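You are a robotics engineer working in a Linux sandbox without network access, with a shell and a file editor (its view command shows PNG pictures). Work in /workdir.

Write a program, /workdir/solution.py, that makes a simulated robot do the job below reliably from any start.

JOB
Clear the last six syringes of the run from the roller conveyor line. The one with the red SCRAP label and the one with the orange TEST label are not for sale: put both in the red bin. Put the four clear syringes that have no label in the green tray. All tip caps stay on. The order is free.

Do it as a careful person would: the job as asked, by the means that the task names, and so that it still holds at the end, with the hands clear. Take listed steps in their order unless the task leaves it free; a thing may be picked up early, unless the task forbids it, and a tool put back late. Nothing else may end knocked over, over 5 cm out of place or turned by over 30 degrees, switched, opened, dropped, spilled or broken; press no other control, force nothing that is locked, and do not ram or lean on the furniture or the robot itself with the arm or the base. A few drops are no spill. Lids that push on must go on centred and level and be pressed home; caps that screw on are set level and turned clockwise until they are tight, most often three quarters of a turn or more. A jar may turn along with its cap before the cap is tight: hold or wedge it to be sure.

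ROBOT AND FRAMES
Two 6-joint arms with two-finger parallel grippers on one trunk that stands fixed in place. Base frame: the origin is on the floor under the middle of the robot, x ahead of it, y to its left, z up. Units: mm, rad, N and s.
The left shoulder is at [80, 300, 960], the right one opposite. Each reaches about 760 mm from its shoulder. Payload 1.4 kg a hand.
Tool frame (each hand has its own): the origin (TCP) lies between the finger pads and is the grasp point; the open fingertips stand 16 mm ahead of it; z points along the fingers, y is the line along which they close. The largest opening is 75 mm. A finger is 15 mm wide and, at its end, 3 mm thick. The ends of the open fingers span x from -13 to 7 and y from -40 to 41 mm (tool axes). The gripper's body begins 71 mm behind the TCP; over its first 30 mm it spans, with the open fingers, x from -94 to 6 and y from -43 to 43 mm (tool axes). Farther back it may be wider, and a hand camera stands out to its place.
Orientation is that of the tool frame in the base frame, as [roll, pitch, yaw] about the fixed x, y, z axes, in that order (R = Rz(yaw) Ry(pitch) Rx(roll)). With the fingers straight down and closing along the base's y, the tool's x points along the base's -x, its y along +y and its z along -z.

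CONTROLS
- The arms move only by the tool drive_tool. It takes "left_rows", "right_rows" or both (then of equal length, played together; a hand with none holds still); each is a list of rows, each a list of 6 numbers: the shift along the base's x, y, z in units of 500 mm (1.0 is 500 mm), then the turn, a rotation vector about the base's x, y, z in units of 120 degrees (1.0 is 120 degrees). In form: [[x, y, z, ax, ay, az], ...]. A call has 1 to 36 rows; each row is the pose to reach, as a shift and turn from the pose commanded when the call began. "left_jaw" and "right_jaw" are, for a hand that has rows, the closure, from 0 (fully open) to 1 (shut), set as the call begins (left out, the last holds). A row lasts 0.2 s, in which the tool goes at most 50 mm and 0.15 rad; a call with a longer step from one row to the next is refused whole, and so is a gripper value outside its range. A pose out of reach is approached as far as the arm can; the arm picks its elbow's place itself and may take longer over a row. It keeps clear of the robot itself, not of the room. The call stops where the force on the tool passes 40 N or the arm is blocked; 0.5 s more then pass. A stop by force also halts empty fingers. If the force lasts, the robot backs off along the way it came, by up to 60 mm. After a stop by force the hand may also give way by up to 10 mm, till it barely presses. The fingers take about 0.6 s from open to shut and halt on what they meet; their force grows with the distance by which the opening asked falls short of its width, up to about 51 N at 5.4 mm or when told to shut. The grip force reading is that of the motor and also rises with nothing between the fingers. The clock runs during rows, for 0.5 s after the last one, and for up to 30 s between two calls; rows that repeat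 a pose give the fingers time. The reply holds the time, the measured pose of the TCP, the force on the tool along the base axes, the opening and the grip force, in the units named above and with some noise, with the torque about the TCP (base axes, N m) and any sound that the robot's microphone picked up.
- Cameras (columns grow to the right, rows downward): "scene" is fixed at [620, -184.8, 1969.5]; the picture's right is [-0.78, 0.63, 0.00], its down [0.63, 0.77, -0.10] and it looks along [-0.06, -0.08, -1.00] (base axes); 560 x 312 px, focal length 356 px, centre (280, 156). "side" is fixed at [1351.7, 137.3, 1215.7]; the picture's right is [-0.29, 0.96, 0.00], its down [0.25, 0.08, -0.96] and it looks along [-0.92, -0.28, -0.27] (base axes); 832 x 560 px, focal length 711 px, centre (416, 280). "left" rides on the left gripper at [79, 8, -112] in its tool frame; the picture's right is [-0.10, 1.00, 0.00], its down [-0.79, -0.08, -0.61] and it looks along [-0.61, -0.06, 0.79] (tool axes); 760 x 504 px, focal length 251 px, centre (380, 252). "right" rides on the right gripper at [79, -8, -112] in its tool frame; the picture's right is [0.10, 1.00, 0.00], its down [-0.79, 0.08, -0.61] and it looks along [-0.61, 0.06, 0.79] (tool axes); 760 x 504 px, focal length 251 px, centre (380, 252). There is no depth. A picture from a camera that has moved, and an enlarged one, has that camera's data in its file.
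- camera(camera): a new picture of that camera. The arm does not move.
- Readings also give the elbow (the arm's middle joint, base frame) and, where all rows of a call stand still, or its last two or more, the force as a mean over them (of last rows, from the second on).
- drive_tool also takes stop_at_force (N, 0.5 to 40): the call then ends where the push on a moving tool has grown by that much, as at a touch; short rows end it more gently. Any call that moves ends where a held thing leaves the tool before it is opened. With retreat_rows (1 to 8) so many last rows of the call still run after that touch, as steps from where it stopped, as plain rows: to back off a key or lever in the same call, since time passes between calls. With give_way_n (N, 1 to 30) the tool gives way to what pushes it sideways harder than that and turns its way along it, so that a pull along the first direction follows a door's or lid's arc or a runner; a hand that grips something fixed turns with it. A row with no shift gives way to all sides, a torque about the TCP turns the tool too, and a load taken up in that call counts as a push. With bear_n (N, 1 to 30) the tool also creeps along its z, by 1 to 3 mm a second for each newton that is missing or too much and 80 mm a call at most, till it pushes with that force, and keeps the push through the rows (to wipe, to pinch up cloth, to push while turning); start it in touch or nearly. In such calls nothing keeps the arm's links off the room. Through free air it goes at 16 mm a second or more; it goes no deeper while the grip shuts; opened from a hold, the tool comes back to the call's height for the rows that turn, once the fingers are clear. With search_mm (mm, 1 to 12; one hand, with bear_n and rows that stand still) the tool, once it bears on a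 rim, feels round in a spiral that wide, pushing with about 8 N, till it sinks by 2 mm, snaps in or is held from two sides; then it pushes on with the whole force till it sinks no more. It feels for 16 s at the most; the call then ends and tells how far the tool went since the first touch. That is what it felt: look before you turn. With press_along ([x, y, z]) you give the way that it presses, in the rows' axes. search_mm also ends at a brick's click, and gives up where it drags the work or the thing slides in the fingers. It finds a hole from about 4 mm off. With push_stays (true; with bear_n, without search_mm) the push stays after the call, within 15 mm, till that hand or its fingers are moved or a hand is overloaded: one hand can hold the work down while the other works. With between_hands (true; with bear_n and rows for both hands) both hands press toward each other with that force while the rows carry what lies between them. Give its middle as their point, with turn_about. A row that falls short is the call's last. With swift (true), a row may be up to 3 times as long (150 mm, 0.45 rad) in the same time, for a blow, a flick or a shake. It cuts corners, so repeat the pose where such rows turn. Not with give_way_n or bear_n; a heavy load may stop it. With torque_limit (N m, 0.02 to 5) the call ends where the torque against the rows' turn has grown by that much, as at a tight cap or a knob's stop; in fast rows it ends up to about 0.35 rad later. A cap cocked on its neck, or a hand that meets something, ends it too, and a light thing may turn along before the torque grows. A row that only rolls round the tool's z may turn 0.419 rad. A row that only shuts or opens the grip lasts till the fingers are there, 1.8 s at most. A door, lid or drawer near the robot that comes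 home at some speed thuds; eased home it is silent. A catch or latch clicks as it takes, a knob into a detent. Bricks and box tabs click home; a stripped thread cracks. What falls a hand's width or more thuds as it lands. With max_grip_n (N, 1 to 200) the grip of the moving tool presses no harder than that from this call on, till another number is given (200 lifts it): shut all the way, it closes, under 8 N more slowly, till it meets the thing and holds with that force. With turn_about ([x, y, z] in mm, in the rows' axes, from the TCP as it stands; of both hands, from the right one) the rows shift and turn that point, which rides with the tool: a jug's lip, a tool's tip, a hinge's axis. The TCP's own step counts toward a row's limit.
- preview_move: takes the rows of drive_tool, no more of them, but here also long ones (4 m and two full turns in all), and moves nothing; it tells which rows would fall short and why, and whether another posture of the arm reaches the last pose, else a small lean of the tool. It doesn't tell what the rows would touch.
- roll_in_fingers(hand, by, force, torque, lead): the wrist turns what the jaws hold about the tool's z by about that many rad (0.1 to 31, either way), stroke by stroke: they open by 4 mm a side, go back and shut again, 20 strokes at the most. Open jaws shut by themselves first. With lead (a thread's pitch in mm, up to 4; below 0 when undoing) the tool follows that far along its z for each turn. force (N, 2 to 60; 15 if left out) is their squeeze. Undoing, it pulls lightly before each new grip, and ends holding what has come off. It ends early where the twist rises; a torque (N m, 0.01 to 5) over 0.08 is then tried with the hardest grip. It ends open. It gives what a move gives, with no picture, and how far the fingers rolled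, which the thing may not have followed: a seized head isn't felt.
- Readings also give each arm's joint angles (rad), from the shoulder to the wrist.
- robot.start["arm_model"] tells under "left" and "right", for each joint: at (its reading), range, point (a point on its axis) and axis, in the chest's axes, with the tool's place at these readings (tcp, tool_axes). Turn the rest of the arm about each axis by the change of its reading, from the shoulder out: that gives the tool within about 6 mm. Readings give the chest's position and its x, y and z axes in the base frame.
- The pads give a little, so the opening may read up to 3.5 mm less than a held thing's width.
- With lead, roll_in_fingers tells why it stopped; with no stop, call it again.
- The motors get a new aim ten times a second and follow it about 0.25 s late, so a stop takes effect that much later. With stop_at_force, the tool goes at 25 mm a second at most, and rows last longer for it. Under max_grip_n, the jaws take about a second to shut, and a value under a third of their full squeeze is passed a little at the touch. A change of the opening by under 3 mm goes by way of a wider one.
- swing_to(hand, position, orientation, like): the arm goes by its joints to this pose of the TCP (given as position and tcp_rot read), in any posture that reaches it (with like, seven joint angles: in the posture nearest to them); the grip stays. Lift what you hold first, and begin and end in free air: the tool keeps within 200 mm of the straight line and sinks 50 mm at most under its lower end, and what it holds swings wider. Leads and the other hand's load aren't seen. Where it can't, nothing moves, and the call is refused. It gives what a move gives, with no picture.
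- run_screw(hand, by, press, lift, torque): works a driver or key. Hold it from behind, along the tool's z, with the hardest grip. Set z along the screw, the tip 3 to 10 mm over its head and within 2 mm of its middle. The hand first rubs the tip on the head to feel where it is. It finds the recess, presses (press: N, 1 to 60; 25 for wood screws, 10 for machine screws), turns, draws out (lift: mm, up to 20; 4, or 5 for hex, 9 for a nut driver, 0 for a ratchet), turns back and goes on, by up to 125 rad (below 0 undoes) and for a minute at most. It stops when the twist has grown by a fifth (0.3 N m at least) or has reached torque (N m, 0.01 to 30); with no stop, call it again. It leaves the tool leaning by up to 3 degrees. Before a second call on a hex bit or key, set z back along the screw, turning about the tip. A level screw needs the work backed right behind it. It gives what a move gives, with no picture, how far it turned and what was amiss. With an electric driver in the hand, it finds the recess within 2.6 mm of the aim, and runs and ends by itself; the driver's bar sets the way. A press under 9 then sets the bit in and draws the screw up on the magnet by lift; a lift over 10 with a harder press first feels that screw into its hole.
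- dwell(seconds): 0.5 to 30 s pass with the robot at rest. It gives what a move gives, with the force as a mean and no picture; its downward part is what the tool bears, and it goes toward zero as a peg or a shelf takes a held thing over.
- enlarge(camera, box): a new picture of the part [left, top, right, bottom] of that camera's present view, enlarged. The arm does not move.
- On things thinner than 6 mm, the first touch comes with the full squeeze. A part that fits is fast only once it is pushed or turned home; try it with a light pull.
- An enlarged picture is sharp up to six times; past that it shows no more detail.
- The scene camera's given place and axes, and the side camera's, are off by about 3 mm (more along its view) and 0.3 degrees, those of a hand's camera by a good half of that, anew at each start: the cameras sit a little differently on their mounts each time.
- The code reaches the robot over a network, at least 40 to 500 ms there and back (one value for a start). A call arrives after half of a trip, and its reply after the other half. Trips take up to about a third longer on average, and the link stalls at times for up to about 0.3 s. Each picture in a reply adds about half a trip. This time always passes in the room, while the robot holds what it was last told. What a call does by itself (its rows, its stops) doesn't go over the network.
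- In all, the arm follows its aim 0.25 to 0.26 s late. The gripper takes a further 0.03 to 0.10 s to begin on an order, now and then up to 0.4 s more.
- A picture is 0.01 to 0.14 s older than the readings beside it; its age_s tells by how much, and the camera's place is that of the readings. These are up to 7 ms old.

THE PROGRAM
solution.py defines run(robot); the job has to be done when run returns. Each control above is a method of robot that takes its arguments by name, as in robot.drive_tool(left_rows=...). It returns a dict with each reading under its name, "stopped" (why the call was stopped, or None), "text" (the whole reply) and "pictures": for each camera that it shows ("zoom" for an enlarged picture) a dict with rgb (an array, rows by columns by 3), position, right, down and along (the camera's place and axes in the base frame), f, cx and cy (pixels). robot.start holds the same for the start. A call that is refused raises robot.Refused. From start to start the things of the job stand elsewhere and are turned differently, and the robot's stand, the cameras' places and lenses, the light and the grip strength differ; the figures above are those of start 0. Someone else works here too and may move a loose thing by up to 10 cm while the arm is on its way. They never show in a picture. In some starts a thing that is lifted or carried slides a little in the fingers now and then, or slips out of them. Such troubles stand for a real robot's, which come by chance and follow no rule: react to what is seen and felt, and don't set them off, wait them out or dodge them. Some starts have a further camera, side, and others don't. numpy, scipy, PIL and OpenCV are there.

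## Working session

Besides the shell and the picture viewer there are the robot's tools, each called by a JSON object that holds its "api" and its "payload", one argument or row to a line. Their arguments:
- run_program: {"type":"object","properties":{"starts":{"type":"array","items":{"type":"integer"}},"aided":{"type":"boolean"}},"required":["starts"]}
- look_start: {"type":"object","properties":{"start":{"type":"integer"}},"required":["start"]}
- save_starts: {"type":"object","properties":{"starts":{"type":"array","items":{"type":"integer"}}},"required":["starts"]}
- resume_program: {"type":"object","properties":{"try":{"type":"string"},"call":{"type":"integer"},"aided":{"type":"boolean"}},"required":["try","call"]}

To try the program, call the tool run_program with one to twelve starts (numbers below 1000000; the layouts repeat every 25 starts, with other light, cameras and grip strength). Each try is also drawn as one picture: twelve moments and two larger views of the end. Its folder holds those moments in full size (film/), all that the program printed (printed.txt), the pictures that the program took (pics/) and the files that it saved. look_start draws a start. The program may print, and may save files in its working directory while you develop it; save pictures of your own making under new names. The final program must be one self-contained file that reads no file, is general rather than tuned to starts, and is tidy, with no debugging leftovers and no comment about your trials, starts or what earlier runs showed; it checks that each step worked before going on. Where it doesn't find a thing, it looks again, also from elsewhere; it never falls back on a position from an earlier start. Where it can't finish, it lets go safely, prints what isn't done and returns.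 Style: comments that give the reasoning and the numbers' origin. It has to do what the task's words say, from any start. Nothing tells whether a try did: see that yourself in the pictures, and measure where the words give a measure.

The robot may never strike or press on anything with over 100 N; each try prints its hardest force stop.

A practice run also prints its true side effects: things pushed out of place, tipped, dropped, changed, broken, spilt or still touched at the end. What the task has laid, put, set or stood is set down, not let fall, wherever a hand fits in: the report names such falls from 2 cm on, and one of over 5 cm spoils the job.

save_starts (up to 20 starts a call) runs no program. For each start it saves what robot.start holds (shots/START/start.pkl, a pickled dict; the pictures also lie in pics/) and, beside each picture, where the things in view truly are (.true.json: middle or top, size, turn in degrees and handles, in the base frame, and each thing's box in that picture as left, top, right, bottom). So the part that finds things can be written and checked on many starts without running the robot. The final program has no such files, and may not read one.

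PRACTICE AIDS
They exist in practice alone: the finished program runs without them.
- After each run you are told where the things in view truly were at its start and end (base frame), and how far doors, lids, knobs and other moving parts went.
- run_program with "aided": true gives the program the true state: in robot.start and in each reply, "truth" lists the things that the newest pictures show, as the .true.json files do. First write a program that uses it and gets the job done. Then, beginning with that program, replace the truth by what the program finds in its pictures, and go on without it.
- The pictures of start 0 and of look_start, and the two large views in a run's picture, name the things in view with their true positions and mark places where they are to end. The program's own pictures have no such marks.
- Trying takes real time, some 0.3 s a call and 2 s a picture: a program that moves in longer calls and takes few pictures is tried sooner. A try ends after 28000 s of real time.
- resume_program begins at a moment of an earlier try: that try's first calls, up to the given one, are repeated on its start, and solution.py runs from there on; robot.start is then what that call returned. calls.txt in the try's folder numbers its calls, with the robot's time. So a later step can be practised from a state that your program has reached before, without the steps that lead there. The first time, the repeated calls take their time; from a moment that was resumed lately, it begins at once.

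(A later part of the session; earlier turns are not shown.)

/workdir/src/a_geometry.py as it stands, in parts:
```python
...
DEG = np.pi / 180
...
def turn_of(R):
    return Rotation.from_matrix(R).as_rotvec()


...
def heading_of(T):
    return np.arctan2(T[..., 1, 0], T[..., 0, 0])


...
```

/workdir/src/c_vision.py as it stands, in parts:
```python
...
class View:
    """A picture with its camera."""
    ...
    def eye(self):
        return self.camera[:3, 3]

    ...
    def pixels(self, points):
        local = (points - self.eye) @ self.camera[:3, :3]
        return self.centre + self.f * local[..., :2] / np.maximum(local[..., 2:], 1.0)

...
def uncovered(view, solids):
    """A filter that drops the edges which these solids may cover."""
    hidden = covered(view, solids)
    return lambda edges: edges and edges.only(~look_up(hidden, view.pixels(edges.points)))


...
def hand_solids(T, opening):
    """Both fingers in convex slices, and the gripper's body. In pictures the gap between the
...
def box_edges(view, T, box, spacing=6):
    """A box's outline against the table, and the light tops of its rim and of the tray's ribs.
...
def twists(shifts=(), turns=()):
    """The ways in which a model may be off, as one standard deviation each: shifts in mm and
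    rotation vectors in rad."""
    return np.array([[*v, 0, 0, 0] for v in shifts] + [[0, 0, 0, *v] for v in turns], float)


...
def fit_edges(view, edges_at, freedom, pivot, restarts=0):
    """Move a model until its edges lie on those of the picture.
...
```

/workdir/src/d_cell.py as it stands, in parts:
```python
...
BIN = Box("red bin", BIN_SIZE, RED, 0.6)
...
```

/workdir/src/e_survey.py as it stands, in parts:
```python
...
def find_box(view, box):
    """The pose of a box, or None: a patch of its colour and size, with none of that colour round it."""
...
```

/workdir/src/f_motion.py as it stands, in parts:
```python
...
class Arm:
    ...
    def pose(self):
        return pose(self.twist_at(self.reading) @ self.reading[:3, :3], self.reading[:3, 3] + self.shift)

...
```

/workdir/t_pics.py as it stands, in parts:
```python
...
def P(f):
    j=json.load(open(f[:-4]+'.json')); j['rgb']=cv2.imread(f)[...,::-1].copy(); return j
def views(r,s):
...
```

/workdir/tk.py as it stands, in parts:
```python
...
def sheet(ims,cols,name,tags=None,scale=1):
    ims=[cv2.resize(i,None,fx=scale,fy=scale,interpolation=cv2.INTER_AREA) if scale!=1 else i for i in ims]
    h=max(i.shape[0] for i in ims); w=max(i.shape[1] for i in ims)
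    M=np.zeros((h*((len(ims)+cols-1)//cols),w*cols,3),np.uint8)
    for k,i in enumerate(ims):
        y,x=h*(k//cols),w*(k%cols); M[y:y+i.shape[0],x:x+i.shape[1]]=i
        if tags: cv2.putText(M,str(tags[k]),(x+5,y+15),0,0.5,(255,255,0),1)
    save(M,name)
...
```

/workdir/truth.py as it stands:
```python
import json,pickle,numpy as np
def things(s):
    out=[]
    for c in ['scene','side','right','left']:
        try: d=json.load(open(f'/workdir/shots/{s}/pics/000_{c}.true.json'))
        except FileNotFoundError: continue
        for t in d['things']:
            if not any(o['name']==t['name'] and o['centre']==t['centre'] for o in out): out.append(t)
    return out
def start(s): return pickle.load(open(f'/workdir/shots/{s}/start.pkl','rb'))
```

View /workdir/view/a.png

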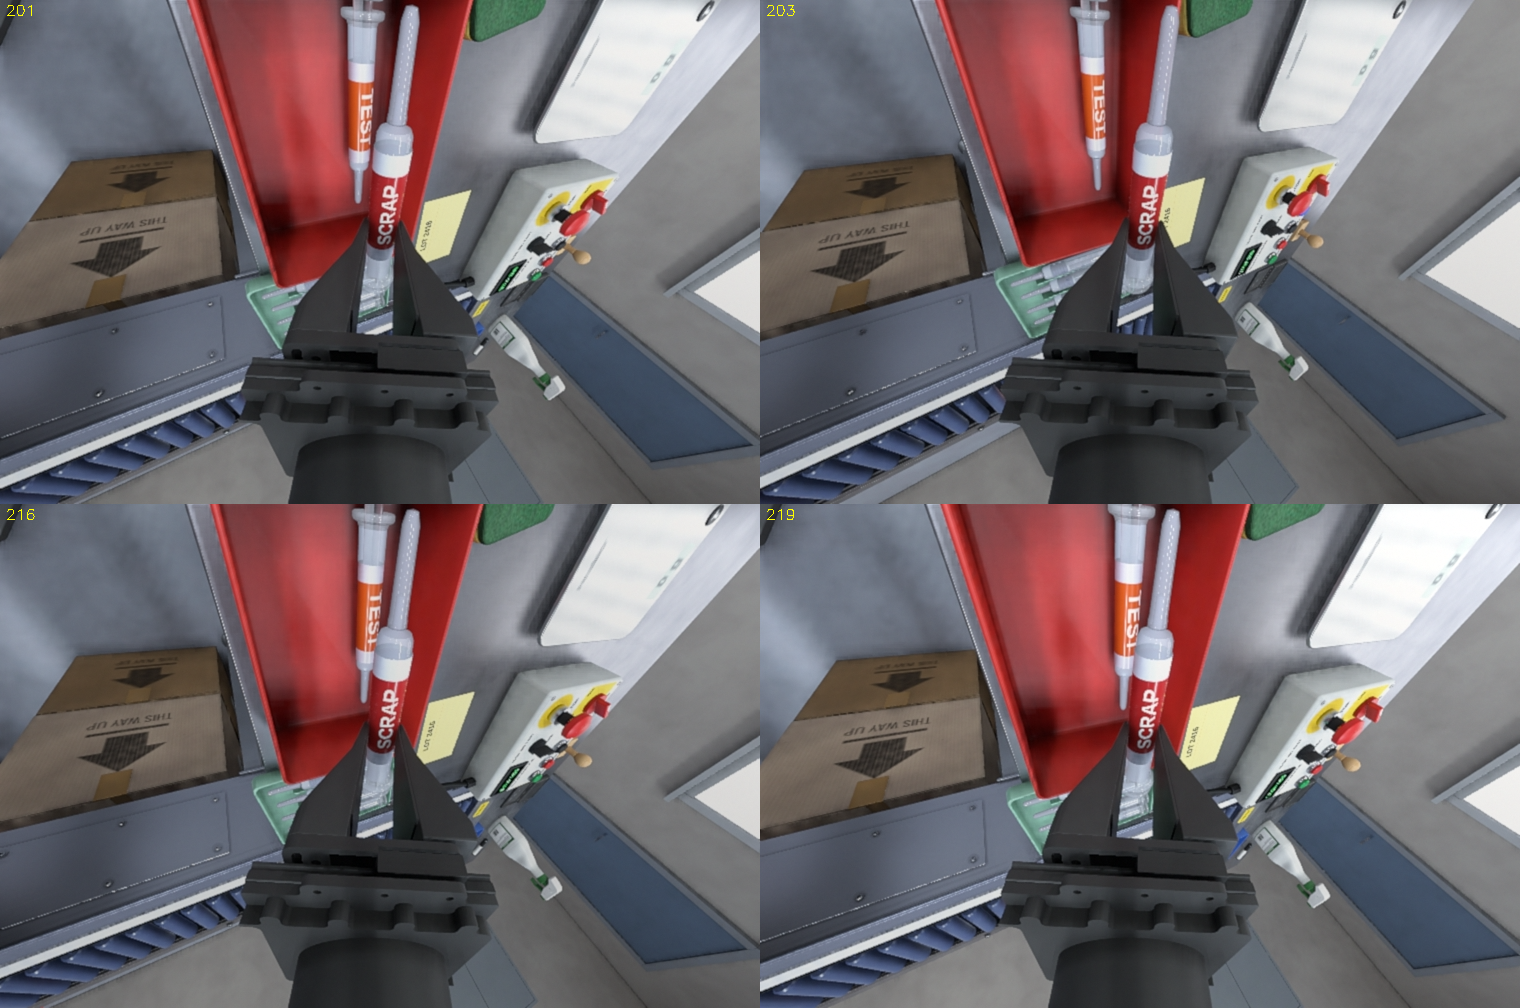

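```bash
cd /workdir && cat t_pics.py; cat mk.sh; ls src; ls runs/030_start414/pics | grep png | head -100 | tr '\n' ' '
```

```text
"replay the surveys of a final-build try from its saved pictures: t_pics.py run:start"
import sys,json,glob,os
import dv
from dv import *
np.set_printoptions(suppress=True,linewidth=160)
def P(f):
    j=json.load(open(f[:-4]+'.json')); j['rgb']=cv2.imread(f)[...,::-1].copy(); return j
def views(r,s):
    fs=sorted(glob.glob('runs/%03d_start%s/pics/*.png'%(int(r),s)))
    for i,f in enumerate(fs):
        if not f.endswith('scene.png') or '/000_' in f: continue
        Z=[]
        for g in fs[i+1:]:
            if not g.endswith('zoom.png'): break
            Z.append(P(g))
        pic=P(f); v=View(pic); pts=[]
        for z in Z:
            px=(np.array(z['rgb'].shape[1::-1])/2-[z['cx'],z['cy']])/z['f']; pts.append(v.eye+v.camera[:3,:3]@np.append(px,1)*1000)
        it=iter(Z); R=type('R',(),{'enlarge':staticmethod(lambda **k:{'pictures':{'zoom':next(it)}})})
        yield os.path.basename(f),sharpened(R,pic,np.array(pts))
if __name__=='__main__':
  for a in sys.argv[1:]:
    line=None; foot=np.array([60,-300,919.]); ims=[]
    for name,v in views(*a.split(':')):
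        c=Cell(line); c.boxes={b:find_box(v,b) for b in (TRAY,BIN)}
        if any(T is None for T in c.boxes.values()): print(name,'no box'); continue
        if line is None: line=c.line=find_line(v,(c.boxes[TRAY][:3,3]+foot)/2)
        S=find_syringes(v,c,None,foot); print(name,len(S),sum(map(c.is_done,S)))
        for y in S:
            if c.box_round(y.pose[:3,3]) is TRAY:
                L=np.linalg.inv(c.boxes[TRAY])@y.pose
                if not c.is_done(y) or abs(L[2,0])>.08: print('    ',c.is_done(y),L[:3,3].round(1),np.degrees([heading_of(L),np.arcsin(L[2,0])]).round(1))
        im=v.rgb.copy()
        for y in S:
            e=outlines(v,[(syringe_solids(y.pose),LIGHT,1)],3)
            for p in v.pixels(e.points): cv2.circle(im,tuple(np.int32(p.round())),0,(255,255,0) if c.is_done(y) else (255,0,255),-1)
        for p in v.pixels(box_edges(v,c.boxes[TRAY],TRAY,4).points): cv2.circle(im,tuple(np.int32(p.round())),0,(0,0,255),-1)
        x,y=np.int32(v.pixels(c.boxes[TRAY][:3,3])); ims.append(cv2.resize(im[y-130:y+130,x-130:x+130],None,fx=1.7,fy=1.7))
    sheet(ims[-6:],3,'a')
#!/bin/bash
# no arguments: the final file; with arguments: a development build
if [ $# = 0 ]; then cat src/*.py | grep -v '# DEV$' > solution.py; else cat src/*.py $@ > solution.py; fi
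python -c "import ast;ast.parse(open('solution.py').read())"
a_geometry.py
b_arm.py
c_vision.py
d_cell.py
e_survey.py
f_motion.py
g_plan.py
h_job.py
000_left.png 000_right.png 000_scene.png 000_side.png 003_scene.png 004_zoom.png 005_zoom.png 006_zoom.png 007_zoom.png 008_zoom.png 009_zoom.png 010_zoom.png 012_zoom.png 015_right.png 018_right.png 025_right.png 030_right.png 033_right.png 048_scene.png 049_zoom.png 050_zoom.png 051_zoom.png 052_zoom.png 053_zoom.png 054_zoom.png 057_right.png 060_right.png 067_right.png 071_right.png 074_right.png 083_scene.png 084_zoom.png 085_zoom.png 086_zoom.png 087_zoom.png 088_zoom.png 089_zoom.png 092_right.png 095_right.png 101_right.png 105_right.png 109_right.png 116_scene.png 117_zoom.png 118_zoom.png 119_zoom.png 120_zoom.png 121_zoom.png 122_zoom.png 125_right.png 128_right.png 134_right.png 138_right.png 141_right.png 149_scene.png 150_zoom.png 151_zoom.png 152_zoom.png 153_zoom.png 154_zoom.png 155_zoom.png 158_right.png 161_right.png 167_right.png 170_right.png 173_right.png 180_scene.png 181_zoom.png 182_zoom.png 183_zoom.png 184_zoom.png 185_zoom.png 186_zoom.png 189_right.png 192_right.png 197_right.png 201_right.png 203_right.png 207_scene.png 208_zoom.png 209_zoom.png 210_zoom.png 211_zoom.png 212_zoom.png 213_zoom.png 216_right.png 219_right.png 230_scene.png 231_zoom.png 232_zoom.png 233_zoom.png 234_zoom.png 235_zoom.png 236_zoom.png 
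```

```bash
cd /workdir && cat dv.py; cat > t_414.py <<'E'
from t_pics import *
V=dict(views('30','414'))
for n,v in V.items():
    T=find_box(v,BIN); print(n,T[:3,3].round(1),np.degrees(heading_of(T)).round(1))
cam0=View(P('runs/030_start414/pics/000_right.png'))
# tool from camera: given place
Rc=np.column_stack([[0.10,1.0,0],[-0.79,0.08,-0.61],[-0.61,0.06,0.79]]); C=pose(Rotation.from_matrix(Rc).as_matrix(),[79,-8,-112])
ims=[]
for n,sc in (('170','149'),('173','149'),('201','180'),('203','180'),('216','207'),('219','207')):
    v=View(P(f'runs/030_start414/pics/{n}_right.png')); B=find_box(V[sc+'_scene.png'],BIN)
    tool=v.camera@np.linalg.inv(C)
    hold=tool@pose(np.eye(3),[0,0,0])
    vis=uncovered(v,hand_solids(tool,16))
    fit=fit_edges(v,lambda m:vis(box_edges(v,m@B,BIN)),twists(7*np.eye(3),3*DEG*np.eye(3)),tool[:3,3],restarts=16)
    found=np.linalg.inv(fit.move)@tool
    print(n,'support %.2f weakest %.2f doubt %.1f'%(fit.support,fit.weakest,fit.doubt),(found[:3,3]-tool[:3,3]).round(1),np.degrees(turn_of(found[:3,:3]@tool[:3,:3].T)).round(1))
    im=v.rgb.copy()
    for p in v.pixels(vis(box_edges(v,fit.move@B,BIN)).points): cv2.circle(im,tuple(np.int32(p.round())),1,(255,255,0),-1)
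    ims.append(im[:330,130:560])
sheet(ims,3,'a')
E
python3 t_414.py
```

```text
import glob,pickle,time,sys
exec(''.join(open(f).read() for f in sorted(glob.glob('/workdir/src/[a-g]_*.py'))))
from tk import sheet,save,lastrun,load
import truth as TR
def draw(view,edges,k=2,crop=None):
    im=cv2.resize(view.rgb,None,fx=k,fy=k,interpolation=cv2.INTER_CUBIC)
    if edges is not None:
        R=responses(view,edges,2)[:,1:4].max(1)
        for p,n,r,rd in zip((view.pixels(edges.points)+.5)*k-.5,edges.normals,R,edges.ridge):
            cv2.circle(im,tuple(np.int32(np.round(p))),1,((0,255,0) if not rd else (0,255,255)) if r>.25 else (255,0,255),-1)
    return im if crop is None else im[crop[1]*k:crop[3]*k,crop[0]*k:crop[2]*k]
def true_world(T):
    W={'syr':[]}
    ch=[t for t in T if t['name']=='roller chain'][0]; ax=-np.array(ch['axis']); ax=unit(ax); h=np.arctan2(ax[1],ax[0])+np.pi/2
    for t in T:
        if t['name'].endswith('syringe'):
            hh=np.radians(t['yaw'])+np.pi/2; hh=hh if np.cos(hh-h)>0 else hh+np.pi
            W['syr'].append((level(*t['centre'],hh)@level(9.5,0,0,0),t['name']))
        if t['name']=='syringe tray': W['tray']=level(*t['centre'][:2],TABLE_Z,np.radians(t['yaw']+90))
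        if t['name']=='reject bin': W['bin']=level(*t['centre'][:2],TABLE_Z,np.radians(t['yaw']+90))
    L=level(*ch['centre'][:2],ROLLER_Z,h)
    ys=np.array([place_in(L,S[:3,3])[1] for S,_ in W['syr']]); ph=np.angle(np.exp(2j*np.pi*ys/PITCH).sum())/2/np.pi*PITCH
    W['line']=L@level(0,ph+PITCH/2,0,0)
    for i,(S,n) in enumerate(W['syr']):
        l=place_in(W['line'],S[:3,3]); W['syr'][i]=(W['line']@level(l[0],(np.round(l[1]/PITCH-.5)+.5)*PITCH,VALLEY_Z-ROLLER_Z,0),n)
    return W
def note(*a): pass
003_scene.png [ 601.3 -135.7  860. ] 90.9
048_scene.png [ 601.9 -135.6  860. ] 90.9
083_scene.png [ 601.8 -135.6  860. ] 90.9
116_scene.png [ 601.8 -135.7  860. ] 90.9
149_scene.png [ 601.8 -135.7  860. ] 90.9
180_scene.png [ 601.9 -135.7  860. ] 90.9
207_scene.png [ 601.8 -135.7  860. ] 90.9
230_scene.png [ 601.6 -135.8  860. ] 90.8
170 support 1.00 weakest 1.00 doubt 6.8 [-1.2 -0.5  0.3] [1.5 0.5 1.4]
173 support 0.96 weakest 0.90 doubt 6.8 [-1.1 -0.6  0.9] [1.5 0.4 1.5]
201 support 0.96 weakest 0.12 doubt 5.0 [-7.6  3.9  1.7] [ 0.9 -0.2  0.2]
203 support 0.84 weakest 0.57 doubt 1.5 [-10.3  16.   18.9] [ 3.  -0.8  0.5]
216 support 0.95 weakest 0.32 doubt 2.6 [-7.5  5.2  2.6] [1.  0.  0.2]
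219 support 0.97 weakest 0.11 doubt 5.2 [-8.3  4.5  1.2] [ 1.  -1.   0.4]
```

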